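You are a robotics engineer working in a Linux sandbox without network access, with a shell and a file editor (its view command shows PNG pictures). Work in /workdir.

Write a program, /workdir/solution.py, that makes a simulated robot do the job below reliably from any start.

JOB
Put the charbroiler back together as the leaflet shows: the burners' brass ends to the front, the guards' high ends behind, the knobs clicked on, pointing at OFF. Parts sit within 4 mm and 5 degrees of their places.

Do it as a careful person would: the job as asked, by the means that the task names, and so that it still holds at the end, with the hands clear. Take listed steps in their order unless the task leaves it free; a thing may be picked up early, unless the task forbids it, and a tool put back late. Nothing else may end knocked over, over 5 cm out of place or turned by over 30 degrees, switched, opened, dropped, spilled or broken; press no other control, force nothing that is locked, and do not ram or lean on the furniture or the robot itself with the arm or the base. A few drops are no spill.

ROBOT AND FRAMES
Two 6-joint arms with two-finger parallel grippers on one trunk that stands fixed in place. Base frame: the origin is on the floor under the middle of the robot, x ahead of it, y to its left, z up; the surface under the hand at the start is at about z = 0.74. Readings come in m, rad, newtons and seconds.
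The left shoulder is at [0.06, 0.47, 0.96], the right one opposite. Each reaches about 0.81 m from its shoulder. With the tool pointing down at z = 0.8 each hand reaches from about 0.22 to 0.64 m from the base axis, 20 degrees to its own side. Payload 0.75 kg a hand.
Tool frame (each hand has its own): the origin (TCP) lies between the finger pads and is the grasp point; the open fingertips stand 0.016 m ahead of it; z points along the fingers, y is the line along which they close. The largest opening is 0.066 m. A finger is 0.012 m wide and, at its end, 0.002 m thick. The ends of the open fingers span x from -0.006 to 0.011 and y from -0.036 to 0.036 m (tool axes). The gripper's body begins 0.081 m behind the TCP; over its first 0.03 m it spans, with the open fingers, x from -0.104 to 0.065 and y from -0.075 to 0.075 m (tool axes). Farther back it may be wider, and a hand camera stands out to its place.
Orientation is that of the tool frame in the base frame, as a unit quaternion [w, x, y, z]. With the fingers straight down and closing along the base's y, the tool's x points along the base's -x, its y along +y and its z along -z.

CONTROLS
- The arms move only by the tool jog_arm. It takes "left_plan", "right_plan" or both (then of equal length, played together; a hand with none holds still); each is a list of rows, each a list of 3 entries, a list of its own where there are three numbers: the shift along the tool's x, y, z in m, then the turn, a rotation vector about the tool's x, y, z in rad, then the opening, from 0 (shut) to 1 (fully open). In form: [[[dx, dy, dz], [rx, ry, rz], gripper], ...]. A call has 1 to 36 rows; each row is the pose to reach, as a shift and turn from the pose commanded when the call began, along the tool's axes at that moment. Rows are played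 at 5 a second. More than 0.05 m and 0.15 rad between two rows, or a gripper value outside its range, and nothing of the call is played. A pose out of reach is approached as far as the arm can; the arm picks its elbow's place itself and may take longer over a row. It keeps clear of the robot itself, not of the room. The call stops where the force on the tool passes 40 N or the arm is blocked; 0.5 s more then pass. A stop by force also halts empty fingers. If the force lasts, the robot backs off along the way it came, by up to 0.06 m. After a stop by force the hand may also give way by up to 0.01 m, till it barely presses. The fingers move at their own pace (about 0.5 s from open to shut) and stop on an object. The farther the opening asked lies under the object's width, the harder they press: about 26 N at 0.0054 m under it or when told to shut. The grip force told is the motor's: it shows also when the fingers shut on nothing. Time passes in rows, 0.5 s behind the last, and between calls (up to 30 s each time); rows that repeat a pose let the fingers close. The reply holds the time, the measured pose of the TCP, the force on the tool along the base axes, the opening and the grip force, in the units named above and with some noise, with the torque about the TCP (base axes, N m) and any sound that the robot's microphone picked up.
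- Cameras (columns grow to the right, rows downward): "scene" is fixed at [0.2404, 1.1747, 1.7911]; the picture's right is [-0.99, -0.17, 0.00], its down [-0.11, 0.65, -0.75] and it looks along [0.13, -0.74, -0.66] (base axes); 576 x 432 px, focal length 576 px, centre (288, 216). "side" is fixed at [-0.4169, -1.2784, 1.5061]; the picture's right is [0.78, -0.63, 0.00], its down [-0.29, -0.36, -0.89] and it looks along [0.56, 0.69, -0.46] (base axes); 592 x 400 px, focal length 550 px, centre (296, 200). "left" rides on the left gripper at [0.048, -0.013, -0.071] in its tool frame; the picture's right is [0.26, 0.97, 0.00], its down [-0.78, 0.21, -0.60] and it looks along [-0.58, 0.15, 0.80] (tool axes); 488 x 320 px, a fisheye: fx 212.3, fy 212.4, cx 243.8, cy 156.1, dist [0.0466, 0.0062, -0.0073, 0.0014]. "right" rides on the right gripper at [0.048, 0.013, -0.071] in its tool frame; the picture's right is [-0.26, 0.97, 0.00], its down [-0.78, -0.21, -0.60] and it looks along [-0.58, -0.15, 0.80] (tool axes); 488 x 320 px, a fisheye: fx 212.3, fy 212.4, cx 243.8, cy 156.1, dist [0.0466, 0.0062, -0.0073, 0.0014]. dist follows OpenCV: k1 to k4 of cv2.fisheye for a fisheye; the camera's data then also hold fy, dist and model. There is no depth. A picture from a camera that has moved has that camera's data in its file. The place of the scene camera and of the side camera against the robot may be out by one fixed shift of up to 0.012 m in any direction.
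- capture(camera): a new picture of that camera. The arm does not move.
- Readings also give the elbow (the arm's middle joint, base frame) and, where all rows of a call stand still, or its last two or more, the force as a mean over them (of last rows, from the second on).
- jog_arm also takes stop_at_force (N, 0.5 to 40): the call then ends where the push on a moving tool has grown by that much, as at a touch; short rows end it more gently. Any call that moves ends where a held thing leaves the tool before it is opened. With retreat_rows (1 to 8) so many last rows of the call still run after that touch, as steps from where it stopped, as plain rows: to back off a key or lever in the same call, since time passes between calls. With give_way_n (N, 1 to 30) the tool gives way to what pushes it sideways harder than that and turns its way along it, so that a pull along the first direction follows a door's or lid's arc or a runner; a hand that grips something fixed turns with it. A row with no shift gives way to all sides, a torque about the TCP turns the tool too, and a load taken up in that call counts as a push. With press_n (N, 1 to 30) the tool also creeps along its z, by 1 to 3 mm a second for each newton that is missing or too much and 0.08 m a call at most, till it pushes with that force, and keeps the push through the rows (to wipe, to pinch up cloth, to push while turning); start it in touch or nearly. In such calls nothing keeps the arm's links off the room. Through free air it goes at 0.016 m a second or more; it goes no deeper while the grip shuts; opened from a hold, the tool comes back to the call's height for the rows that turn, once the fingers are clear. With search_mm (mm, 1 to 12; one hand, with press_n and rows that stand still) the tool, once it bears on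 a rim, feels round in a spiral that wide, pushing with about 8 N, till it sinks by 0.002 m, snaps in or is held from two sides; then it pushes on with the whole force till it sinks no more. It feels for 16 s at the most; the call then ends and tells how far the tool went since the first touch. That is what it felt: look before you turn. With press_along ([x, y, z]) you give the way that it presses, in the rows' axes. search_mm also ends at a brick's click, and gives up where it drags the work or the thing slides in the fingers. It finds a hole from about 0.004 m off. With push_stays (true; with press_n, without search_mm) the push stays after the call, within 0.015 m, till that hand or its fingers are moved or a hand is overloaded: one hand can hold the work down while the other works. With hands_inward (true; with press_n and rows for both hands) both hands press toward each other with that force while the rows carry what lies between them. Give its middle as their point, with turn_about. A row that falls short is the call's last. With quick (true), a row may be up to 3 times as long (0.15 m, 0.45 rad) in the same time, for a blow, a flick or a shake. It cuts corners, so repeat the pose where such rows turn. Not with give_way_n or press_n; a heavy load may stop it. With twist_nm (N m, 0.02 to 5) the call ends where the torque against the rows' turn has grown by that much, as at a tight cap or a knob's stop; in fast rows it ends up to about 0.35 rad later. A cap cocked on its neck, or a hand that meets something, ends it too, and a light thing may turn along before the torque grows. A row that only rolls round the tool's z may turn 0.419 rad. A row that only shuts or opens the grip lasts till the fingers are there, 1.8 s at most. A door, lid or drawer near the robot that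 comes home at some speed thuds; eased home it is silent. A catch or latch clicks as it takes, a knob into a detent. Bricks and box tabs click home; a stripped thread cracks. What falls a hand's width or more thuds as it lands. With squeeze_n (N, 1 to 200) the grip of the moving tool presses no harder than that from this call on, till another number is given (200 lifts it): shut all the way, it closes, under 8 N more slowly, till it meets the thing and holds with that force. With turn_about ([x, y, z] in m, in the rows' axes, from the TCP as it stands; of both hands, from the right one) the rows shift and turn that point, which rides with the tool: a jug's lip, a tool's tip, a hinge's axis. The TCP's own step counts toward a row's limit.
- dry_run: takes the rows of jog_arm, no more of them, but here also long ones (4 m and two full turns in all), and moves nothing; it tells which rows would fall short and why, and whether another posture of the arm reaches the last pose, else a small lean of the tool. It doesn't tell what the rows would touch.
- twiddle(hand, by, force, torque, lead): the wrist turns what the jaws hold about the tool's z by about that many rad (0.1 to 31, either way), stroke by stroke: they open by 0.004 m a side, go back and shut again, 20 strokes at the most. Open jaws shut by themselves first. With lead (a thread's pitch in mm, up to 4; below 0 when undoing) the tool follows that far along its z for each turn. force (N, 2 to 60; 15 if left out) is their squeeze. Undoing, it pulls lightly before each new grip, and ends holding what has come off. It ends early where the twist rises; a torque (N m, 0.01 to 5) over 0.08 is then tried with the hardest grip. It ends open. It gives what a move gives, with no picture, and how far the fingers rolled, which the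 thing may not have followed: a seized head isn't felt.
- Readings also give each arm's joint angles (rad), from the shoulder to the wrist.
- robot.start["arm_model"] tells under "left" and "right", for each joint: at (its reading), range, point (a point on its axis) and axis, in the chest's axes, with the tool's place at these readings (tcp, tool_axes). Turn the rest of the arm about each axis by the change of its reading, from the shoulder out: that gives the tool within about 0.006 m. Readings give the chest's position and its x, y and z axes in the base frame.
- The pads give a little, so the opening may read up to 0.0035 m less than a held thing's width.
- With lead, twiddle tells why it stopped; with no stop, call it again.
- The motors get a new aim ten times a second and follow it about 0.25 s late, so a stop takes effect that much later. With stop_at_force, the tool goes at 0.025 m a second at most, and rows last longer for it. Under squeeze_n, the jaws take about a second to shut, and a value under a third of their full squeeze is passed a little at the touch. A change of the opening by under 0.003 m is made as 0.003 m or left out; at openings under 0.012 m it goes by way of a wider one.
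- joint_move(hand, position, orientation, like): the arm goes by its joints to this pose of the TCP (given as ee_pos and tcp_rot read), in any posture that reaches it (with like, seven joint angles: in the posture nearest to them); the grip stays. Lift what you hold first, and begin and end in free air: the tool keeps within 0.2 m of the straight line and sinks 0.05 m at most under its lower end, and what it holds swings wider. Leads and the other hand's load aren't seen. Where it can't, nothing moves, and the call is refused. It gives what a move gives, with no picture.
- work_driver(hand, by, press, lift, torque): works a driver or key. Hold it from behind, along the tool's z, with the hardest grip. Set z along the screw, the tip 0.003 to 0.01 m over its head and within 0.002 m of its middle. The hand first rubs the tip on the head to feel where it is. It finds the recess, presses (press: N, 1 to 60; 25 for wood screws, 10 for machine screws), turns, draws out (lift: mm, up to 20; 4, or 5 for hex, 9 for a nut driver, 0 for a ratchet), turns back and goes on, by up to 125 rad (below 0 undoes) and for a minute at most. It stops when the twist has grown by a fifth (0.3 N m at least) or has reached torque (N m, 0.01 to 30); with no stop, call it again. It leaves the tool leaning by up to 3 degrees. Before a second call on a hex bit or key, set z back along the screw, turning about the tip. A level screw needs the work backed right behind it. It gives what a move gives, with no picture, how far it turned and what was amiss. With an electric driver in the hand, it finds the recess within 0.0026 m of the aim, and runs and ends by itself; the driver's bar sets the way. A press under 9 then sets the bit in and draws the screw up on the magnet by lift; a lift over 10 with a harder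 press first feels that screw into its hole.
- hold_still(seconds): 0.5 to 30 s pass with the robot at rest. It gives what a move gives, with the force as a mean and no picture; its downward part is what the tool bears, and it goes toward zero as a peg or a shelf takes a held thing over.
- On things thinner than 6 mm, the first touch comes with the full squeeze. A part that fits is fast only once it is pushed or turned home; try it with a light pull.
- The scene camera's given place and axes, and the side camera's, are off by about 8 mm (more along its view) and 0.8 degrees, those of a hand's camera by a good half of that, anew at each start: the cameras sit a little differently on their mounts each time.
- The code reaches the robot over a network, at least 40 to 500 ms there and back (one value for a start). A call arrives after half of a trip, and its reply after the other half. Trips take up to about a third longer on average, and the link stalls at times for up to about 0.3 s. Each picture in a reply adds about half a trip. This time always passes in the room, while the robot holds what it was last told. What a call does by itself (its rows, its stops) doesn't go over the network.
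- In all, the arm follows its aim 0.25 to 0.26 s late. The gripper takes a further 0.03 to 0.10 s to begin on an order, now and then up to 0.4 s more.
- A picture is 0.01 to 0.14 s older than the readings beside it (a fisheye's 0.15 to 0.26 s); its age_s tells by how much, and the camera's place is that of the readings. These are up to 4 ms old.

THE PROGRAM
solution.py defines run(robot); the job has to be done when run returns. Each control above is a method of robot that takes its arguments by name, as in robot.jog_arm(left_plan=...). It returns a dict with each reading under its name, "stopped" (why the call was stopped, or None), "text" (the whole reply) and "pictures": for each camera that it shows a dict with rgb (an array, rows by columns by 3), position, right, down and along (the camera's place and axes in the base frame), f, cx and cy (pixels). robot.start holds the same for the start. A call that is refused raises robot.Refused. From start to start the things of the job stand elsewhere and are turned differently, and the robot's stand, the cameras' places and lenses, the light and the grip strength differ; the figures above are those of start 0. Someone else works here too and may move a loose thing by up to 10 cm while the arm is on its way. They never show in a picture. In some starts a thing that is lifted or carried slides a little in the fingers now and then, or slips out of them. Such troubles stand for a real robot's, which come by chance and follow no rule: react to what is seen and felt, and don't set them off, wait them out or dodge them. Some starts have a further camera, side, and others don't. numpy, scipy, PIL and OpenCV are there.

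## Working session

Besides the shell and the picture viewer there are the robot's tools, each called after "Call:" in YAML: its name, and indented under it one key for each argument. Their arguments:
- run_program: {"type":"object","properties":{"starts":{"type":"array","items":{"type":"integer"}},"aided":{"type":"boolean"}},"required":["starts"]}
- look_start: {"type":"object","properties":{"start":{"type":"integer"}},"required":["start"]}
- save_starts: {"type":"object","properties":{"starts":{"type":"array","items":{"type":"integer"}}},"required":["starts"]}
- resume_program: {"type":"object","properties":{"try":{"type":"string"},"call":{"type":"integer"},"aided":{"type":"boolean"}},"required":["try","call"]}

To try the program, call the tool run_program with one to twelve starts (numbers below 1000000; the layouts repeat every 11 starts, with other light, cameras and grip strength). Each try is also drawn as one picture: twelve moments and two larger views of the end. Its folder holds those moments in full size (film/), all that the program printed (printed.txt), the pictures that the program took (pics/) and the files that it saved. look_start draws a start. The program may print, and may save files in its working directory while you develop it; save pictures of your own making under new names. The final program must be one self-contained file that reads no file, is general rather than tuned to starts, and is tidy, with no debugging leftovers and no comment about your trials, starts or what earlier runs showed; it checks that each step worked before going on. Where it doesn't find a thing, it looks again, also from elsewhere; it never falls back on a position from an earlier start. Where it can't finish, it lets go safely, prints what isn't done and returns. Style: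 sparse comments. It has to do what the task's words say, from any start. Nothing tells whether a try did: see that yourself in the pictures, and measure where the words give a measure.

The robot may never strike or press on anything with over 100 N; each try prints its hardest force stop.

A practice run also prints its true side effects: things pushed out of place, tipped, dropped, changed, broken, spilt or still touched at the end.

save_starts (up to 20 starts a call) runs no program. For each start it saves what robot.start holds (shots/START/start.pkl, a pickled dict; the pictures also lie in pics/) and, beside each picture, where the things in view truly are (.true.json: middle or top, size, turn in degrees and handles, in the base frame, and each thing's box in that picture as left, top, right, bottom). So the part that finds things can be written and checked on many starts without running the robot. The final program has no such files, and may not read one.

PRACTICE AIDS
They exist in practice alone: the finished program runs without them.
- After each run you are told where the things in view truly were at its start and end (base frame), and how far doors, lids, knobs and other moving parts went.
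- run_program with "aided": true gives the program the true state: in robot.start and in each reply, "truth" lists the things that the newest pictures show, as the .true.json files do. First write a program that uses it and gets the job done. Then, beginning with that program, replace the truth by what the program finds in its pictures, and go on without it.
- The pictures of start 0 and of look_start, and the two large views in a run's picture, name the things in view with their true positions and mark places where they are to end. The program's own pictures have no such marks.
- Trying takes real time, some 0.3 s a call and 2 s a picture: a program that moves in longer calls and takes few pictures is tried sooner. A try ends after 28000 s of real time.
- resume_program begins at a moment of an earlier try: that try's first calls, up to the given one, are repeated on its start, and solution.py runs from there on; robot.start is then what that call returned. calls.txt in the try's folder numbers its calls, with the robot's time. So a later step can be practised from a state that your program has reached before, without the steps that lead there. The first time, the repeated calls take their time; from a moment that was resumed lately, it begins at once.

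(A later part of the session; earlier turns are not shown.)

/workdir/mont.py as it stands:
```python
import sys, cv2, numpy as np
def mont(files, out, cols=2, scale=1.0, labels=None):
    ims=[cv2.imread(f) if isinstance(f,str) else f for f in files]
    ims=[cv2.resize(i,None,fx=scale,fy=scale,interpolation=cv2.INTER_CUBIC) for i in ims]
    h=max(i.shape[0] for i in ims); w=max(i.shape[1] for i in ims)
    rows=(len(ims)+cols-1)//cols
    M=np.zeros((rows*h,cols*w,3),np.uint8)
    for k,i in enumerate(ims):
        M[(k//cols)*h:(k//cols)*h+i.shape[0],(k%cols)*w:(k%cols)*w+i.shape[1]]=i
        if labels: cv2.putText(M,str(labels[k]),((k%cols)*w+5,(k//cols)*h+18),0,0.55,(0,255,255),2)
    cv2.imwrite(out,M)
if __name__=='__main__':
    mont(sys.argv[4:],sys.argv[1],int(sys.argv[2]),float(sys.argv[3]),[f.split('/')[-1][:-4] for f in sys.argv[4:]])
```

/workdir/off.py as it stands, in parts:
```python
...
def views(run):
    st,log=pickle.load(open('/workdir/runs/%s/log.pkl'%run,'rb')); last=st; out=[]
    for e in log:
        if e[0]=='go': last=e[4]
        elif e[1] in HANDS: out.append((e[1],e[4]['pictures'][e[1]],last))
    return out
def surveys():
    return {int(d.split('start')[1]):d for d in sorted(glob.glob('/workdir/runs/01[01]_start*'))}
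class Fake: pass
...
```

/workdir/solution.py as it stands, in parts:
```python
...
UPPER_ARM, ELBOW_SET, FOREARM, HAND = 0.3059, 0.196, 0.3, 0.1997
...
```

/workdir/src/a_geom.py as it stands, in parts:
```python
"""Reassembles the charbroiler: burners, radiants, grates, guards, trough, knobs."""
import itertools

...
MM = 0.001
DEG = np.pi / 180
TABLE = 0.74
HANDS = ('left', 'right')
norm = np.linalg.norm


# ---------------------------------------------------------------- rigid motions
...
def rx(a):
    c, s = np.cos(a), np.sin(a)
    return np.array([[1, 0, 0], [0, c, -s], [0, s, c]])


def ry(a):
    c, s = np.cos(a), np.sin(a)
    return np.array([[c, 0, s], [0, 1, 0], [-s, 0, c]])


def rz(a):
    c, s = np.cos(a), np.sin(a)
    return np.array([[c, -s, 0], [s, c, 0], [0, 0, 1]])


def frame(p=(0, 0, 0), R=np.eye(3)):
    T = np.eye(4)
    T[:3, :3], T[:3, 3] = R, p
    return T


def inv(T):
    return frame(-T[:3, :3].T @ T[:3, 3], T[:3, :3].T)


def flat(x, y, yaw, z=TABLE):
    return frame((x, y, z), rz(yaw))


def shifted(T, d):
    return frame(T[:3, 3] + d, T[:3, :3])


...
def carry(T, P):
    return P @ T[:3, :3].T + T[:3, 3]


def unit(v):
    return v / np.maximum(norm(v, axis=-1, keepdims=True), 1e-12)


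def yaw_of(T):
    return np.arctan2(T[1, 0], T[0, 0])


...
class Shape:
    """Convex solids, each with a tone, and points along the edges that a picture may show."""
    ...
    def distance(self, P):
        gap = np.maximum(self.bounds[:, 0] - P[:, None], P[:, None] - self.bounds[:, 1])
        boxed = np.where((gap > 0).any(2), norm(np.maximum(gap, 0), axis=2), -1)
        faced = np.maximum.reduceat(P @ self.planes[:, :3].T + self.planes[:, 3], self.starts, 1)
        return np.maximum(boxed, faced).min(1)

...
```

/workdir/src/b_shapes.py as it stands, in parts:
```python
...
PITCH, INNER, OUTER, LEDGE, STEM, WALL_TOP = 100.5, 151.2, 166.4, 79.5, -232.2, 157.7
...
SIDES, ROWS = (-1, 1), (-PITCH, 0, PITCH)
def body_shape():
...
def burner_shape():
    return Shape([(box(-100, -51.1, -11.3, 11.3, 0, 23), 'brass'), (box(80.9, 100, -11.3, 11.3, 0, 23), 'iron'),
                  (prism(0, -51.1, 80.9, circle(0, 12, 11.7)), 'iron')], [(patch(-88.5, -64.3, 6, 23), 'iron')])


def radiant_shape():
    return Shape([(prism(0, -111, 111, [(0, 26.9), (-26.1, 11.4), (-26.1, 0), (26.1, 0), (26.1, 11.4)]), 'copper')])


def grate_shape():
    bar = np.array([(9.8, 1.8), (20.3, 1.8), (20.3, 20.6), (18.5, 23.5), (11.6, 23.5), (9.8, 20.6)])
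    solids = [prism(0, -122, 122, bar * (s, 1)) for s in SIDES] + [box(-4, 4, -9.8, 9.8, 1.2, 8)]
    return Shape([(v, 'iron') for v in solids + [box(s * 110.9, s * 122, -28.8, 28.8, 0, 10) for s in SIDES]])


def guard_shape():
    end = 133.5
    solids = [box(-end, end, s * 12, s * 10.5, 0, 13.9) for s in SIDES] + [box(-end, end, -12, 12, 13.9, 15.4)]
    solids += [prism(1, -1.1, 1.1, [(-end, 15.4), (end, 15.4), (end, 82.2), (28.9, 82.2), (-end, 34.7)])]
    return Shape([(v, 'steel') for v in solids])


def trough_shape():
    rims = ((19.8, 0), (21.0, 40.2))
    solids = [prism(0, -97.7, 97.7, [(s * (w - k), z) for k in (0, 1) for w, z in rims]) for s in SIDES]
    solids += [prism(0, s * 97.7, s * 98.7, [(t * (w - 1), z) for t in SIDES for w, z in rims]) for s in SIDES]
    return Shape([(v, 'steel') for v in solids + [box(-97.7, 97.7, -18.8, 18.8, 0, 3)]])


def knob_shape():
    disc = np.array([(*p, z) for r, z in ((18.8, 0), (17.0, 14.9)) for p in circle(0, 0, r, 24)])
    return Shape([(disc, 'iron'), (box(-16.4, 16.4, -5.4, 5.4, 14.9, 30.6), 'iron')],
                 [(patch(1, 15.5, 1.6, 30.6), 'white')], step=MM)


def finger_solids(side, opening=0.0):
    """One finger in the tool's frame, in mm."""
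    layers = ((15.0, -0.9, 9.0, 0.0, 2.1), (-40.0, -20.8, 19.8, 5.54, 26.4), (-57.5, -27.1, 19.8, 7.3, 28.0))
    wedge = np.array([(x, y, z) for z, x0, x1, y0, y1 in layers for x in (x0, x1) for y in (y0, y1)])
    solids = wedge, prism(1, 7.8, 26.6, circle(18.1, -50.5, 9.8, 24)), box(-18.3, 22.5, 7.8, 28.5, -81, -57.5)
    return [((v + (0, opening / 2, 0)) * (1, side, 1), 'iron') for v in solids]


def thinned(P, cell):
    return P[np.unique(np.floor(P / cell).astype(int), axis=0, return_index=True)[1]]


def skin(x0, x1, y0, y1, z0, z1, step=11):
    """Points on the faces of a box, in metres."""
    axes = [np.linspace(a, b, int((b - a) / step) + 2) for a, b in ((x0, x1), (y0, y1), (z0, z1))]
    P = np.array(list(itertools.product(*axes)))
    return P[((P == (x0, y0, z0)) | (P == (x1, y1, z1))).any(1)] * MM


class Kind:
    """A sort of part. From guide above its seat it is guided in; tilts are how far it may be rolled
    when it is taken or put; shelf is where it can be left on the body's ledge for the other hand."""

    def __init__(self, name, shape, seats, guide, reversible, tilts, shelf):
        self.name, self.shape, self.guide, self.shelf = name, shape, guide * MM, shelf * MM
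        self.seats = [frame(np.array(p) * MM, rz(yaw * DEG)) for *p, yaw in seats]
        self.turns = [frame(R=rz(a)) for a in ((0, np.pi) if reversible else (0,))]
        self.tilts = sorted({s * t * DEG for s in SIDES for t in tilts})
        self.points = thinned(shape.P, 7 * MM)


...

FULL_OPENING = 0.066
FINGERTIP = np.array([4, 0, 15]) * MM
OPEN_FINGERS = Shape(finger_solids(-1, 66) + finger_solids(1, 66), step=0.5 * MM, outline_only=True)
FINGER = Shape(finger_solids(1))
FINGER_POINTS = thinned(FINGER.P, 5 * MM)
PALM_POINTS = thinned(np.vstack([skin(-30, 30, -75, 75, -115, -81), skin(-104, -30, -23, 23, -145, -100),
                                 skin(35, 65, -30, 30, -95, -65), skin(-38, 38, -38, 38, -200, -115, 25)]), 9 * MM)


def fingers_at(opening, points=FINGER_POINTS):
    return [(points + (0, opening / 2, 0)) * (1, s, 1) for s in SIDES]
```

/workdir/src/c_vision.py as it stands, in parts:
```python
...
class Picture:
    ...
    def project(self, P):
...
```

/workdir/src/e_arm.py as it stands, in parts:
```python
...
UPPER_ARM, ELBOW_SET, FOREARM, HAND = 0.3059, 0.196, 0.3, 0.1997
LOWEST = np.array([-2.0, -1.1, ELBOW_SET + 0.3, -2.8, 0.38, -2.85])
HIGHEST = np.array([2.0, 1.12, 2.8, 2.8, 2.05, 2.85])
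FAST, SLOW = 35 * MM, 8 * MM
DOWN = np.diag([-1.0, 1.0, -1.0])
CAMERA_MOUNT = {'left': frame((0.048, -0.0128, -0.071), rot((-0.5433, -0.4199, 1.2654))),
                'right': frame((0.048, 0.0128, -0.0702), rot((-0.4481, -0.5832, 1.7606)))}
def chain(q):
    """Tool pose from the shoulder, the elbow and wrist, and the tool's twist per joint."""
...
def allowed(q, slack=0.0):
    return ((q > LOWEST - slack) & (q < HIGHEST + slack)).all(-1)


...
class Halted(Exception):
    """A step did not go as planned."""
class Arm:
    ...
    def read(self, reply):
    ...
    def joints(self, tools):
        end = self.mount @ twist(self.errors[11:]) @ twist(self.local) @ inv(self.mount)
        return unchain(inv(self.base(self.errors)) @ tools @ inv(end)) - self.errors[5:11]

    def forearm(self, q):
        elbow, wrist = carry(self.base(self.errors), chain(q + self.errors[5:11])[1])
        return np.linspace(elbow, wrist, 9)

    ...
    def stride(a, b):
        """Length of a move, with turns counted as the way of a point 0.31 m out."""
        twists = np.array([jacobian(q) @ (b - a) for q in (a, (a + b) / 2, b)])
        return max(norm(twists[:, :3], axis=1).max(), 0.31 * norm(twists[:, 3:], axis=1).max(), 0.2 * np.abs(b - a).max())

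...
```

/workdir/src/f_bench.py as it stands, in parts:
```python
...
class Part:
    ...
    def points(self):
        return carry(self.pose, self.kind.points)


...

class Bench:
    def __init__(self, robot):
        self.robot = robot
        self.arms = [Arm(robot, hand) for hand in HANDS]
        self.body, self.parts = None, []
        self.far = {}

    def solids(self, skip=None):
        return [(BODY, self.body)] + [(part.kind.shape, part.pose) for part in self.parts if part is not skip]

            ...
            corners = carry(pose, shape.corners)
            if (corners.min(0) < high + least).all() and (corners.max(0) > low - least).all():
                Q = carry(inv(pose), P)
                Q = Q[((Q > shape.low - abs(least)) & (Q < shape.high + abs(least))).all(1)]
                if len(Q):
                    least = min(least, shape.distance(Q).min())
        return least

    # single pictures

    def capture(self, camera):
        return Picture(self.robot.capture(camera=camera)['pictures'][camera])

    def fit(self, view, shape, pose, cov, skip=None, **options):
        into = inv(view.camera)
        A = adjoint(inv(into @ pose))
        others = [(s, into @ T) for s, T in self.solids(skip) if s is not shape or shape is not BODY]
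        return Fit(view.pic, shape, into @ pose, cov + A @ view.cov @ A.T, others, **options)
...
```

View /workdir/view/a.png

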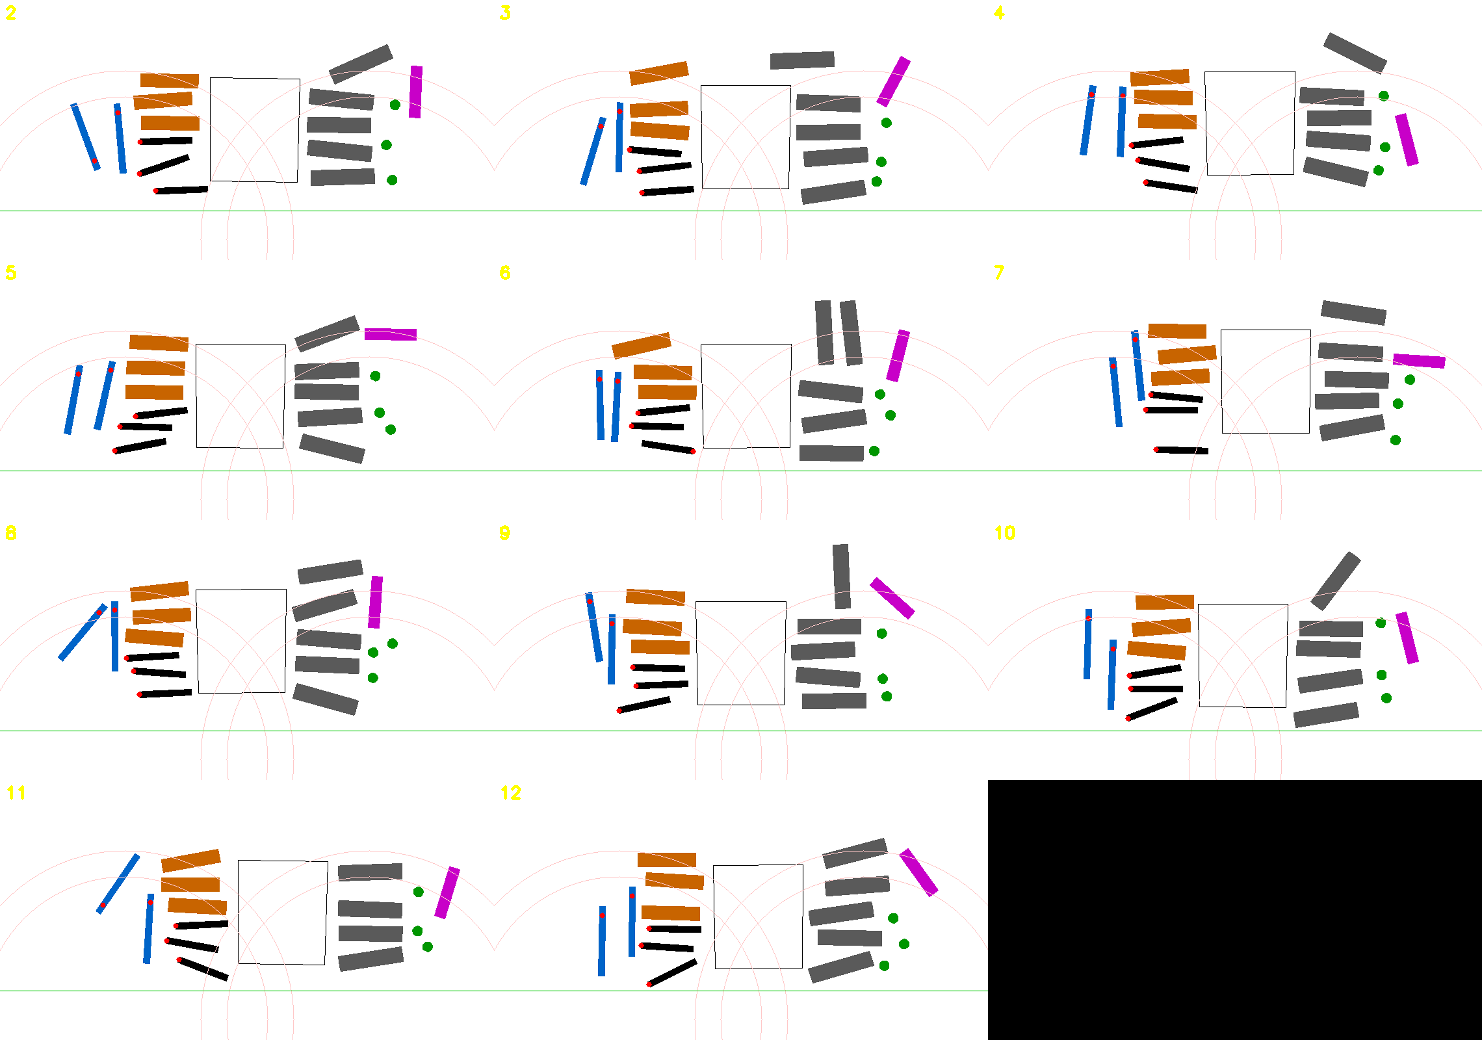

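```bash
cd /workdir && python3 - <<'E'
s=open('src/b_shapes.py').read()
i=s.index('class Kind:')
s=s[:i]+'''FULL_OPENING = 0.066
FINGERTIP = np.array([4, 0, 15]) * MM
OPEN_FINGERS = Shape(finger_solids(-1, 66) + finger_solids(1, 66), step=0.5 * MM, outline_only=True)
FINGER_POINTS = thinned(Shape(finger_solids(1)).P, 5 * MM)
PALM_POINTS = thinned(np.vstack([skin(-30, 30, -75, 75, -115, -81), skin(-104, -30, -23, 23, -145, -100),
                                 skin(35, 65, -30, 30, -95, -65), skin(-38, 38, -38, 38, -200, -115, 25)]), 12 * MM)
BODY = body_shape()
BODY_BLOCKS = [skin(-261, -141, -167, 167, 0, 80, 40), skin(-141, 136, -167, 167, 0, 158, 40),
               skin(135, 137, -173, 173, 0, 230, 40)]


def fingers_at(opening):
    return [(FINGER_POINTS + (0, opening / 2, 0)) * (1, s, 1) for s in SIDES]


def both_ways(values):
    return sorted({s * v for v in values for s in SIDES})


def grasps(width, tip, touch, middle=0, offsets=(0, 10, 20), rolls=(0,), turn=0, cost=0.0):
    """Tool poses on a part, with the fingertips down to tip and the middle of their touch at touch."""
    found = []
    for offset, roll, pitch, flip in itertools.product(both_ways(offsets), both_ways(rolls), range(-40, 41, 8), (0, 180)):
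        R = rz((turn + flip) * DEG) @ rx(roll * DEG) @ ry(pitch * DEG) @ DOWN
        depth = (5 * abs(R[2, 0]) + (width / 2 + 4) * abs(R[2, 1]) + tip - touch) / R[2, 2]
        pose = frame(np.array([middle + offset, 0, touch]) * MM - R @ (FINGERTIP - (0, 0, depth * MM)), R)
        found.append((pose, width * MM, cost + (offset / 16) ** 2 + (pitch / 40) ** 2 + (roll / 25) ** 2))
    return found


class Kind:
    """A sort of part. From guide above its seat it is guided in. It may be taken rolled by tilts, and
    let go askew (roll, sideways shift). At shelf it can be left on the body's ledge for the other hand."""

    def __init__(self, name, shape, seats, holds, guide, shelf, reversible=False, tilts=(), askew=()):
        self.name, self.shape, self.guide, self.shelf = name, shape, guide * MM, shelf * MM
        self.seats = [frame(np.array(p) * MM, rz(yaw * DEG)) for *p, yaw in seats]
        self.turns = [frame(R=rz(a)) for a in ((0, np.pi) if reversible else (0,))]
        self.tilts = np.array(both_ways((0,) + tilts)) * DEG
        self.askew = [(0, 0)] + [(s * roll * DEG, s * shift * MM) for roll, shift in askew for s in SIDES]
        self.points = thinned(shape.P, 7 * MM)
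        holds = [hold for hold in holds if shape.distance(carry(hold[0], PALM_POINTS)).min() > 6 * MM]
        self.grasps, self.widths, self.grasp_costs = (np.array(column) for column in zip(*holds))


BURNER = Kind('burner', burner_shape(), [(0, y, 49.3, 0) for y in ROWS],
              grasps(23.4, 3, 12, rolls=(0, 8, 15, 22)), 33, -210)
RADIANT = Kind('radiant', radiant_shape(), [(0, y, 81.6, 0) for y in ROWS],
               grasps(52.2, 3, 7) + grasps(52.2, 5.5, 8.5, cost=1), 35, -196, True, (4, 7), ((4, 0), (7, 0), (10, 0)))
GRATE = Kind('grate', grate_shape(), [(0, y, 115.5, 0) for y in (-121, 121, -61, 61, 0)],
             grasps(40.6, 9, 15), 13, -196, True, (6, 11, 15), ((0, 10), (0, 14), (0, 18)))
GUARD = Kind('guard', guard_shape(), [(0, s * 158.8, WALL_TOP - 13.9, 0) for s in SIDES],
             grasps(2.2, 55, 66, middle=12), 27, -210)
TROUGH = Kind('trough', trough_shape(), [(-166, 0, 59.7, 90)],
              grasps(41.8, 29, 35), 21, -204, True, (6, 11), ((6, 1), (11, 2), (17, 3)))
KNOB = Kind('knob', knob_shape(), [(STEM, y, LEDGE, 0) for y in ROWS],
            grasps(10.8, 18, 24, offsets=(0,)) + grasps(32.8, 18, 24, offsets=(0,), turn=90, cost=1.5), 12, -222)
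KINDS = BURNER, RADIANT, GRATE, GUARD, TROUGH, KNOB
'''
open('src/b_shapes.py','w').write(s)
s=open('src/a_geom.py').read()
s=s.replace("HANDS = ('left', 'right')\n","HANDS = ('left', 'right')\nUP = np.array([0, 0, 1.0])\nDOWN = np.diag([-1.0, 1.0, -1.0])\n")
open('src/a_geom.py','w').write(s)
s=open('src/e_arm.py').read()
s=s.replace("DOWN = np.diag([-1.0, 1.0, -1.0])\n","")
open('src/e_arm.py','w').write(s)
s=open('src/f_bench.py').read()
s=s.replace('''        self.far = {}
''','''        self.far, self.wide = dict.fromkeys(SIDES, 0.75), 0.85
''')
s=s.replace('''    # single pictures
''','''    def bounds(self, P):
        """Least distance of points from the table, the robot's stand and what stands behind the parts."""
        height, across = P[:, 2] - TABLE, carry(inv(self.body), P)[:, 1]
        far = np.select([across > OUTER, across < -OUTER], [self.far[1], self.far[-1]], 1.0)
        behind = 0.87 * (far + 0.014 + 0.55 * height - P[:, 0])
        return min(height.min(), behind.min(), (self.wide - np.abs(P[:, 1])).min(), stand_gap(P))

    def room(self, arm, q, opening, part=None, held=None, reach=25 * MM):
        """Clearance of the hand, its load and the forearm from all but the given part."""
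        tool, fingers = arm.tool(q), np.vstack(fingers_at(opening))
        groups = [(carry(tool, fingers), 0), (carry(tool, PALM_POINTS), 3 * MM), (arm.forearm(q), 50 * MM)]
        if held is not None:
            groups.append((carry(tool @ held, part.kind.points), 0))
        # The robot guards its stand by the pose that it is told, not by the true one.
        least = min(reach, stand_gap(carry(chain(q)[0], np.vstack([fingers, PALM_POINTS])) + arm.shoulder) - 20 * MM)
        for P, padding in groups:
            least = min(least, self.bounds(P) - padding)
            if least > 0:
                least = self.gap(P, part, least + padding) - padding
        return least

    # single pictures
''')
s=s.replace('''class Bench:
''','''def stand_gap(P):
    out = np.c_[P[:, 0] - 0.172, np.abs(P[:, 1]) - 0.62, P[:, 2] - 0.845]
    return (norm(np.maximum(out, 0), axis=1) + np.minimum(out.max(1), 0)).min()


class Bench:
''')
open('src/f_bench.py','w').write(s)
E
cat > src/g_plan.py <<'E'


# ---------------------------------------------------------------- planning

def way_out(tool):
    """The steepest way that keeps the fingers on their own sides of a part."""
    return unit(UP - tool[:3, 1] * tool[2, 1])


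def strain(q):
    """How awkward postures are: stretched out, or near a joint's limit."""
    near = np.maximum(1 - np.minimum(q - LOWEST, HIGHEST - q) / (0.3, 0.2, 0.5, 0.3, 0.3, 0.3), 0)
    return np.where(allowed(q, -0.06), 2 * (near ** 2).sum(-1), np.inf)


def rolled(angle, height):
    return frame(height * UP) @ frame(R=rx(angle)) @ frame(-height * UP)


class Stance:
    """One way to have a part at a spot: by which arm and grasp, how wide the fingers open there
    and how far above it the hand moves freely."""

    def __init__(self, spot, pose, arm, grasp, width):
        self.spot, self.pose, self.arm, self.grasp, self.width = spot, pose, arm, grasp, width
        self.opening = self.hover = None

    def rate(self, bench, part):
        """Works out opening and hover, and tells how risky the stance is."""
        arm, tool, seated = self.arm, self.pose @ self.grasp, self.spot.seat is not None
        postures = arm.joints(np.array([shifted(tool, h * MM * way_out(tool)) for h in (0, 12, 30)]))
        if not allowed(postures).all():
            return np.inf
        margin = 0.5 * MM
        for gap in np.array([2.5, 3.5, 5, 7]) * MM:
            opening, room = min(self.width + 2 * gap, FULL_OPENING), gap
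            for q in postures:
                room = min(room, bench.room(arm, q, opening, part, reach=room) + 1.5 * MM * (q is postures[0]))
                if room <= margin:
                    break
            if room <= margin:
                break
            margin, self.opening = room, opening
        if self.opening is None:
            return np.inf
        for hover in (part.kind.guide + 8 * MM if seated else 50 * MM) + np.arange(7) * 12 * MM:
            q = arm.joints(shifted(tool, hover * UP))
            if allowed(q) and bench.room(arm, q, self.opening, part, inv(self.grasp), 7 * MM) > 6 * MM:
                self.hover = hover
                return (max(4 * MM - margin, 0) / (2 * MM)) ** 2
        return np.inf


class Spot:
    """A place where a part may rest, with the cost of each way to lie there, arm and grasp."""

    def __init__(self, arms, pose, ways, grasps, widths, seat=None):
        self.arms, self.pose, self.grasps, self.widths, self.seat = arms, pose, grasps, widths, seat
        self.poses = np.array([pose @ T for T, _ in ways])
        tools = self.poses[:, None] @ grasps
        self.cost = np.stack([strain(arm.joints(tools)) for arm in arms], 1)
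        self.cost += np.array([cost for _, cost in ways])[:, None, None]
        self.least = self.cost.min(0)
        self.stances = {}

    def stance(self, bench, part, arm, grasp):
        """The best stance for an arm and grasp, or None if checking it has changed its cost."""
        key = self.cost[:, arm, grasp].argmin(), arm, grasp
        if key not in self.stances:
            self.stances[key] = Stance(self, self.poses[key[0]], self.arms[arm], self.grasps[grasp], self.widths[grasp])
            risk = self.stances[key].rate(bench, part)
            if risk:
                self.cost[key] += risk
                self.least[arm, grasp] = self.cost[:, arm, grasp].min()
                return None
        return self.stances[key]


class Plan:
    """The cheapest way to bring a part to one of the given seats, directly or by way of the ledge."""
    LIMIT, RELAY = 25, 2.5

    def __init__(self, bench, part, seats):
        self.bench, self.part = bench, part
        kind, arms = part.kind, bench.arms
        holder = next((arm for arm in arms if arm.part is part), None)
        grasps, widths, costs = kind.grasps, kind.widths, kind.grasp_costs
        if holder:
            grasps, widths = np.array([inv(holder.held), *grasps]), np.r_[holder.width, widths]
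            costs = np.r_[0, costs]
        spot = lambda pose, ways, seat=None: Spot(arms, pose, ways, grasps, widths, seat)
        touch = carry(kind.grasps[len(kind.grasps) // 2], FINGERTIP)[2] + 4 * MM
        start = spot(part.pose, [(rolled(t, touch), (t / (7 * DEG)) ** 2) for t in kind.tilts])
        if holder:
            start.least[:] = np.inf
            start.least[arms.index(holder), 0] = 0
        ends = [spot(bench.body @ kind.seats[k], self.ways_in(k), k) for k in seats]
        relays = [spot(pose, [(np.eye(4), self.RELAY / 2 + cost)]) for pose, cost in self.shelves()]
        routes = [(start, end) for end in ends] + [(start, relay, end) for relay in relays for end in ends]
        self.cost, self.steps = np.inf, []
        queue = [(0, k) for k in range(len(routes))]
        while queue:
            spots = routes[queue[0][1]]
            legs = [a.least + b.least + costs for a, b in zip(spots, spots[1:])]
            cost = sum(leg.min() for leg in legs)
            if cost > self.LIMIT:
                heapq.heappop(queue)
            elif cost > queue[0][0]:
                heapq.heapreplace(queue, (cost, queue[0][1]))
            else:
                choices = [np.unravel_index(leg.argmin(), leg.shape) for leg in legs]
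                wanted = [(s, c) for k, c in enumerate(choices) for s in spots[k:k + 2]][bool(holder):]
                if all(s.stance(bench, part, *c) for s, c in wanted[::-1]):
                    self.cost, self.steps = cost, [s.stance(bench, part, *c) for s, c in wanted]
                    break

    def ways_in(self, seat):
        kind, ways = self.part.kind, []
        for turn, (roll, shift) in itertools.product(kind.turns, kind.askew):
            if kind is not GRATE or not shift or seat < 2 and shift * kind.seats[seat][1, 3] < 0:
                T = frame((0, shift, 0), rx(roll)) @ turn
                cost = (roll / (9 * DEG)) ** 2 + abs(shift) / (30 * MM)
                ways.append((shifted(T, -carry(T, kind.shape.corners)[:, 2].min() * UP), cost))
        return ways

    def shelves(self):
        kind = self.part.kind
        places = both_ways((50,) if kind is KNOB else (0, 35, 70))
        for y, yaw in itertools.product(places, range(0, 360, 90) if kind is KNOB else (90, 270)):
            pose = self.bench.body @ flat(kind.shelf, y * MM, yaw * DEG, LEDGE * MM)
            if self.bench.gap(carry(pose, kind.points) + 4 * MM * UP, self.part, 4 * MM) > 2 * MM:
                yield pose, (y / 70) ** 2 / 2


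def find_route(bench, arm, goal, margin=20 * MM):
    """Joint angles that take the hand and its load to the goal, up and over what is in the way."""
    room = lambda q, reach: bench.room(arm, q, arm.opening, arm.part, arm.held, reach)
    ends = [(arm.tool(q)[:3, 3], min(room(q, margin), margin) - 1.5 * MM) for q in (arm.q, goal)]

    def free(a, b):
        length, done = arm.stride(a, b), 0
        while done < length:
            q = a + (b - a) * done / length
            place = arm.tool(q)[:3, 3]
            need = min(margin, *(least + 0.12 * max(norm(place - p) - 0.04, 0) for p, least in ends))
            spare = room(q, need + 25 * MM) - need
            if spare < 0:
                return False
            done += max(spare, 6 * MM)
        return True

    def ladder(q):
        rungs, tool = [q], arm.tool(q)
        for height in np.arange(1, 9) * 30 * MM:
            raised = shifted(tool, height * UP)
            wrist = raised[:3, 3] - HAND * raised[:3, 2] - arm.shoulder
            rung = arm.joints(shifted(raised, -unit(wrist) * max(norm(wrist) - 0.585, 0)))
            if not allowed(rung, 0.1) or np.abs(rung - rungs[-1]).max() > 1 or not free(rungs[-1], rung):
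                break
            rungs.append(rung)
        return rungs

    if free(arm.q, goal):
        return [goal]
    out, back = ladder(arm.q), ladder(goal)
    for hub_heights in ([None], (1.0, 1.05, 1.1)):
        for i, j in sorted(itertools.product(range(len(out)), range(len(back))), key=lambda k: k[0] + k[1]):
            for height in hub_heights:
                via = [out[i], back[j]]
                if height:
                    hub = (out[i] + back[j]) / 2
                    tool = arm.tool(hub)
                    aside = unit((tool[:3, 3] - arm.shoulder) * (1, 1, 0)) * 0.45
                    via.insert(1, arm.joints(frame(arm.shoulder + aside + (height - arm.shoulder[2]) * UP, tool[:3, :3])))
                if allowed(np.array(via), 0.1).all() and all(free(a, b) for a, b in zip(via, via[1:])):
                    return out[1:i] + via[i == 0:] + back[:j][::-1]
    raise Halted(f'the {arm.hand} arm has no clear way')
E
sed -i 's/^import itertools/import heapq\nimport itertools/' src/a_geom.py
cat > t3.py <<'E'
exec(open('off.py').read())
import sys
K={k.name:k for k in KINDS}
def load(n):
    st,log=pickle.load(open(surveys()[n]+'/log.pkl','rb')); r=Fake(); r.start=st
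    B=Bench(r); B.body,cal,parts=pickle.load(open('view/bench%d.pkl'%n,'rb'))
    for a,c in zip(B.arms,cal): a.mount,a.errors,a.cov=c
    B.parts=[Part(K[k],T) for k,T in parts]
    if n==11: B.parts.append(Part(GRATE,flat(.743,-.365,-70*DEG)))
    for s in SIDES: B.far[s]=max(p.points()[:,0].max() for p in B.parts if (p.pose[1,3]-B.body[1,3])*s>0)
    B.wide=max(.8,max(abs(p.points()[:,1]).max() for p in B.parts)+.02)
    return B
def desc(s):
    G=s.grasp; T=s.pose; rel=inv(s.spot.pose)@T
    return '%s p%.0f r%.0f o%.0f t%.0f y%.0f op%.1f h%.0f'%(s.arm.hand[0],np.arcsin(G[2,0])/DEG,np.arcsin(G[2,1])/DEG,carry(G,FINGERTIP-(0,0,.004))[0]/MM,np.arcsin(rel[2,1])/DEG,rel[1,3]/MM,(s.opening-s.width)/2/MM,s.hover/MM)
if __name__=='__main__':
  for n in map(int,sys.argv[1:]):
    B=load(n); print('==',n,B.body[:2,3],B.far,B.wide)
    for kind in KINDS:
        while True:
            todo=[p for p in B.parts if p.kind is kind and p.seat is None]
            if not todo: break
            free=[k for k in range(len(kind.seats)) if all(p.seat!=k for p in B.parts if p.kind is kind)]
            if kind is GRATE: free=[k for k in free if k//2==free[0]//2]
            t=time.time(); part=min(todo,key=lambda p:p.pose[0,3]); P=Plan(B,part,free)
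            print(kind.name,'%.2f %.2f'%tuple(part.pose[:2,3]),'cost %.1f %.1fs'%(P.cost,time.time()-t),P.steps[-1].spot.seat if P.steps else None,' | '.join(desc(s) for s in P.steps))
            part.seat=P.steps[-1].spot.seat if P.steps else free[0]; part.pose=B.body@kind.seats[part.seat]
E
time python3 t3.py 2
```

```text
== 2 [ 0.542 -0.03 ] {-1: np.float64(0.8078128455640106), 1: np.float64(0.6972607036202151)} 0.8
burner 0.25 0.25 cost 4.9 1.5s 1 l p-15 r-15 o0 t0 y0 op5.0 h50 | l p-15 r-15 o0 t0 y0 op3.5 h50 | r p-22 r22 o-1 t0 y0 op3.5 h50 | r p-22 r22 o-1 t0 y0 op7.0 h41
burner 0.34 0.32 cost inf 1.2s None 
burner 0.44 0.31 cost inf 0.6s None 
radiant 0.51 0.30 cost 2.8 1.5s 2 l p-32 r0 o11 t0 y0 op5.0 h50 | l p-32 r0 o11 t-10 y0 op3.5 h43
radiant 0.59 0.32 cost 5.1 2.3s 0 l p-16 r0 o0 t0 y0 op5.0 h50 | l p-16 r0 o0 t0 y0 op5.0 h50 | r p-24 r0 o-1 t0 y0 op5.0 h50 | r p-24 r0 o-1 t-7 y0 op2.5 h43
radiant 0.67 0.30 cost inf 0.0s None 
grate 0.30 -0.37 cost 1.0 0.3s 0 r p-24 r0 o-0 t0 y0 op7.0 h50 | r p-24 r0 o-0 t0 y18 op3.5 h21
grate 0.40 -0.36 cost 4.2 1.1s 1 r p0 r0 o0 t0 y0 op7.0 h50 | r p0 r0 o0 t0 y0 op7.0 h50 | l p24 r0 o-0 t0 y0 op5.0 h50 | l p24 r0 o-0 t0 y-18 op3.5 h21
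grate 0.50 -0.35 cost 0.7 0.1s 2 r p32 r0 o-0 t0 y0 op7.0 h50 | r p32 r0 o-0 t0 y0 op5.0 h21
grate 0.60 -0.36 cost 4.9 0.3s 3 r p8 r0 o0 t-6 y-1 op7.0 h50 | r p8 r0 o0 t0 y0 op7.0 h50 | l p-40 r0 o0 t0 y0 op7.0 h50 | l p-40 r0 o0 t0 y0 op3.5 h21
grate 0.73 -0.44 cost inf 0.0s None 
guard 0.45 0.49 cost 2.9 0.2s 0 l p8 r0 o11 t0 y0 op7.0 h50 | l p8 r0 o11 t0 y0 op7.0 h50 | r p24 r0 o14 t0 y0 op7.0 h50 | r p24 r0 o14 t0 y0 op7.0 h95
guard 0.45 0.62 cost 0.6 0.1s 1 l p32 r0 o15 t0 y0 op7.0 h50 | l p32 r0 o15 t0 y0 op7.0 h95
trough 0.63 -0.65 cost 4.4 1.5s 0 r p-16 r0 o10 t0 y0 op7.0 h50 | r p-16 r0 o10 t17 y-3 op5.0 h41
knob 0.29 -0.56 cost 0.0 0.1s 0 r p8 r0 o-0 t0 y0 op7.0 h50 | r p8 r0 o-0 t0 y0 op7.0 h20
knob 0.42 -0.54 cost 0.0 0.1s 1 r p0 r0 o0 t0 y0 op7.0 h50 | r p0 r0 o0 t0 y0 op7.0 h20
knob 0.58 -0.57 cost 2.6 0.1s 2 r p-24 r0 o0 t0 y0 op7.0 h50 | r p-24 r0 o0 t0 y0 op7.0 h20
real	0m12.054s
user	0m12.150s
sys	0m0.201s
```

```bash
cd /workdir && cat > t4.py <<'E'
exec(open('t3.py').read().split("if __name__")[0])
for n in range(2,13):
    B=load(n); print('==',n,B.body[:2,3],yaw_of(B.body)/DEG)
    part=[p for p in B.parts if p.kind is BURNER][0]
    H=[h for h in grasps(23.4,3,12,offsets=(0,15,30,45),rolls=(0,8,15,22,28)) if BURNER.shape.distance(carry(h[0],PALM_POINTS)).min()>.006]
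    G,W,C=map(np.array,zip(*H))
    for seat in (0,2):
        T=B.body@BURNER.seats[seat]; sp=Spot(B.arms,T,[(np.eye(4),0)],G,W,seat)
        for a in (0,1):
            c=sp.cost[0,a]+C; out=[]
            for g in np.argsort(c)[:500]:
                if not np.isfinite(c[g]) or len(out)>=3: break
                s=Stance(sp,T,B.arms[a],G[g],W[g]); r=s.rate(B,part)
                if np.isfinite(r): out.append('%s c%.1f r%.1f b%.2f'%(desc(s),sp.cost[0,a,g],r,B.arms[a].joints(T@G[g])[2]-ELBOW_SET))
            print(seat,a,np.isfinite(c).sum(),' | '.join(out))
E
time python3 t4.py
```

```text
== 2 [ 0.542 -0.03 ] -0.795481965381299
0 0 0 
0 1 334 
2 0 268 
2 1 0 
== 3 [ 0.515 -0.018] -0.04251631074024408
0 0 0 
0 1 521 r p-22 r-22 o-1 t0 y0 op7.0 h41 c0.2 r0.0 b0.71 | r p8 r15 o-15 t0 y0 op3.5 h41 c0.7 r0.2 b0.59 | r p15 r22 o-16 t0 y0 op2.5 h41 c0.5 r3.0 b0.65
2 0 427 l p8 r-15 o-45 t0 y0 op3.5 h41 c1.2 r0.2 b0.54 | l p15 r-22 o-46 t0 y0 op5.0 h41 c1.3 r0.0 b0.56
2 1 29 r p14 r-28 o-46 t0 y0 op2.5 h41 c0.8 r0.6 b0.63
== 4 [ 0.568 -0.058] 0.31223974615348066
0 0 0 
0 1 440 r p-22 r-22 o-1 t0 y0 op7.0 h41 c0.4 r0.0 b0.68 | r p-29 r-22 o13 t0 y0 op3.5 h41 c0.1 r0.1 b0.80 | r p15 r22 o-16 t0 y0 op2.5 h41 c0.9 r3.0 b0.60
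2 0 149 
2 1 30 r p14 r-28 o-46 t0 y0 op2.5 h41 c0.7 r0.6 b0.64
== 5 [0.519 0.025] -0.36661998175809996
0 0 56 l p-21 r-28 o-2 t0 y0 op7.0 h41 c1.4 r0.0 b0.58 | l p-35 r-28 o11 t0 y0 op3.5 h41 c1.6 r0.1 b0.70 | l p14 r28 o-31 t0 y0 op2.5 h41 c0.6 r2.1 b0.65
0 1 403 
2 0 543 l p8 r-15 o0 t0 y0 op3.5 h41 c0.7 r0.2 b0.60 | l p-22 r22 o-1 t0 y0 op7.0 h41 c0.0 r0.0 b0.82 | l p8 r-15 o-15 t0 y0 op3.5 h41 c0.1 r0.2 b0.71
2 1 0 
== 6 [ 0.518 -0.021] 0.27709033902253183
0 0 0 
0 1 536 r p-22 r-22 o-1 t0 y0 op7.0 h41 c0.2 r0.0 b0.74 | r p8 r15 o-15 t0 y0 op3.5 h41 c0.6 r0.2 b0.62 | r p-8 r-15 o-15 t0 y0 op5.0 h41 c0.9 r0.0 b0.57
2 0 435 
2 1 28 r p14 r-28 o-46 t0 y0 op2.5 h41 c0.8 r0.6 b0.63
== 7 [ 0.574 -0.119] -0.040867156017136815
0 0 0 
0 1 500 r p8 r15 o0 t0 y0 op3.5 h41 c0.0 r0.2 b0.74 | r p-8 r-15 o0 t0 y0 op5.0 h41 c0.2 r0.0 b0.69 | r p-15 r-22 o-1 t0 y0 op7.0 h41 c0.0 r0.0 b0.80
2 0 53 
2 1 130 r p-22 r22 o-1 t0 y0 op7.0 h41 c0.2 r0.0 b0.73 | r p-14 r28 o-1 t0 y0 op7.0 h41 c0.5 r0.0 b0.66 | r p-21 r28 o-2 t0 y0 op7.0 h41 c0.4 r0.0 b0.84
== 8 [0.576 0.022] 0.2773185297050913
0 0 4 
0 1 245 
2 0 384 l p-29 r22 o13 t0 y0 op3.5 h41 c1.3 r0.1 b0.59 | l p-35 r28 o11 t0 y0 op3.5 h41 c0.8 r0.1 b0.70 | l p8 r-15 o-45 t0 y0 op3.5 h41 c1.1 r0.2 b0.55
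2 1 0 
== 9 [0.53 0.  ] -0.12536368360133343
0 0 40 l p14 r28 o-31 t0 y0 op2.5 h41 c1.1 r2.1 b0.59 | l p14 r28 o-46 t0 y0 op2.5 h41 c0.4 r0.6 b0.69
0 1 390 
2 0 533 l p-22 r22 o-1 t0 y0 op7.0 h41 c0.1 r0.0 b0.76 | l p8 r-15 o-15 t0 y0 op3.5 h41 c0.3 r0.2 b0.65 | l p8 r-15 o0 t0 y0 op3.5 h41 c1.3 r0.2 b0.53
2 1 0 
== 10 [ 0.521 -0.03 ] -0.13972872434246358
0 0 0 
0 1 529 r p-22 r-22 o-1 t0 y0 op7.0 h41 c0.3 r0.0 b0.70 | r p8 r15 o-15 t0 y0 op3.5 h41 c1.0 r0.2 b0.57 | r p-29 r-22 o13 t0 y0 op3.5 h41 c0.1 r0.1 b0.81
2 0 432 l p8 r-15 o-45 t0 y0 op3.5 h41 c1.3 r0.2 b0.53 | l p15 r-22 o-46 t0 y0 op5.0 h41 c1.3 r0.0 b0.55
2 1 25 r p14 r-28 o-46 t0 y0 op2.5 h41 c1.0 r0.6 b0.61
== 11 [ 0.533 -0.136] -0.6890270962319343
0 0 0 
0 1 635 r p0 r15 o0 t0 y0 op7.0 h41 c0.0 r0.0 b0.81 | r p0 r-15 o0 t0 y0 op7.0 h41 c0.0 r0.0 b0.76 | r p8 r15 o0 t0 y0 op3.5 h41 c0.0 r0.2 b1.00
2 0 157 
2 1 246 r p-15 r22 o-1 t0 y0 op7.0 h41 c0.0 r0.0 b0.80 | r p-22 r22 o-1 t0 y0 op7.0 h41 c0.1 r0.0 b0.95 | r p7 r-22 o-0 t0 y0 op7.0 h41 c0.4 r0.0 b0.66
== 12 [ 0.515 -0.067] 0.31503061476774424
0 0 0 
0 1 580 r p8 r15 o0 t0 y0 op3.5 h41 c0.0 r0.2 b0.75 | r p-8 r-15 o0 t0 y0 op5.0 h41 c0.1 r0.0 b0.70 | r p-15 r-22 o-1 t0 y0 op7.0 h41 c0.0 r0.0 b0.78
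2 0 289 
2 1 116 r p-21 r28 o-2 t0 y0 op7.0 h41 c0.2 r0.0 b0.78 | r p-22 r22 o-1 t0 y0 op7.0 h41 c0.7 r0.0 b0.63 | r p-14 r28 o-1 t0 y0 op7.0 h41 c0.9 r0.0 b0.61
real	0m35.416s
user	0m35.523s
sys	0m0.284s
```

```bash
cd /workdir && ls runs/005_start0/pics | grep png | tr '\n' ' '; sed -n 1,60p dev/e3.py | cut -c1-220
```

```text
000_left.png 000_right.png 000_scene.png 000_side.png 054_right.png 059_right.png 061_right.png 068_right.png 073_right.png 081_right.png 089_right.png 095_right.png 102_right.png 107_right.png 114_right.png 119_right.png 125_right.png 131_right.png 136_right.png 140_right.png 146_right.png 152_right.png 158_right.png 162_right.png 164_right.png 167_right.png 169_right.png 171_right.png 173_right.png 178_left.png 180_left.png 184_left.png 189_left.png 193_left.png 200_left.png 202_left.png 210_left.png 217_left.png 219_left.png 224_left.png 229_left.png 233_left.png 239_left.png 245_left.png 252_left.png 254_left.png 261_left.png 265_left.png 270_left.png 272_left.png 278_left.png 285_left.png 290_left.png 294_left.png 300_left.png 303_left.png 306_left.png 309_left.png 311_left.png 
def run(robot):
    x = X(robot)
    x.go('left', [0.3, 0.3, 1.08], down(0, 0))
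    x.go('right', [0.46, -0.17, 1.02], down(0, 0), hold=2)
    q0 = ik('right', *x.cmd['right']); s = np.array([1,1,-1,1,1,1.]); rec = []
    for k in list(range(1,7))+list(range(5,-9,-1))+list(range(-7,1))+[6,-6,3,-3,0,10,0,-10,0]:
        q = q0+s*k*0.005; r = x.go('right', *fk('right', q), hold=0)
        print('stair', k, (q6('right', r['right_joint angles'])-q)*1e3*s, r['right_wrist_force'])
    r = robot.hold_still(seconds=5); print('still', (q6('right', r['right_joint angles'])-q)*1e3*s)
    tour(x,'right',[(p,down(a,b),1.) for p,a,b in [([0.3561, -0.4549, 0.8859], 0, 0), ([0.3888, -0.5632, 0.7919], 0, 0), ([0.3888, -0.4632, 0.7919], 0, 0), ([0.3832, -0.5512, 0.7919], 90, 0), ([0.4715, -0.5884, 0.8037], 
    x.go('right', x.cmd['right'][0]+[-.1,.1,.1]); goj(x,'right',[0.4,-0.55,1.0],down(0,-20))
    for g in (1,.75,.5,.3,.15,0.):
        x.go('right', g=g, hold=4); x.cap('right')
    tour(x,'left',[(p,down(a,b),1.) for p,a,b in [([0.3107, 0.2206, 0.8671], 0, 0), ([0.3238, 0.1532, 0.7919], 0, 0), ([0.3455, 0.3023, 0.8013], 0, 0), ([0.3299, 0.2043, 0.8295], -90, 0), ([0.3215, 0.1686, 0.8078], -90, 
    goj(x,'left',[0.3,0.12,1.10],down(-90,55)); x.go('right',g=1)
    for yaw in (0,45,90,135):
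        goj(x,'right',[0.3,-0.12,1.1],down(yaw,0)); x.go('right',hold=2); x.cap('left')
    x.go('right',g=0,hold=4); x.cap('left')
    x.save()
```

```bash
cd /workdir && cat > t5.py <<'E'
exec(open('off.py').read())
st,log=pickle.load(open('runs/005_start0/log.pkl','rb'))
V=views('005_start0')[-5:]
ims=[]
for h,p,last in V:
    pic=Picture(p); T=frame(last['right_ee_pos'],Rotation.from_quat(np.roll(last['right_tcp_rot'],-1)).as_matrix())
    im=cv2.resize((255*(pic.rgb[...,::-1]/255)**.5).astype(np.uint8),None,fx=4,fy=4,interpolation=cv2.INTER_CUBIC)
    c=pic.project(carry(inv(pic.pose)@T,np.array([[0,0,-.08]])))[0]; x,y=(c*4).astype(int)
    ims.append(np.pad(im,((400,400),(400,400),(0,0)))[y+400-300:y+400+300,x+400-370:x+400+370])
mont([ims[k] for k in (0,2,3,4)],'view/a.png',2,1)
E
python3 t5.py
```

```text
(no output)
```

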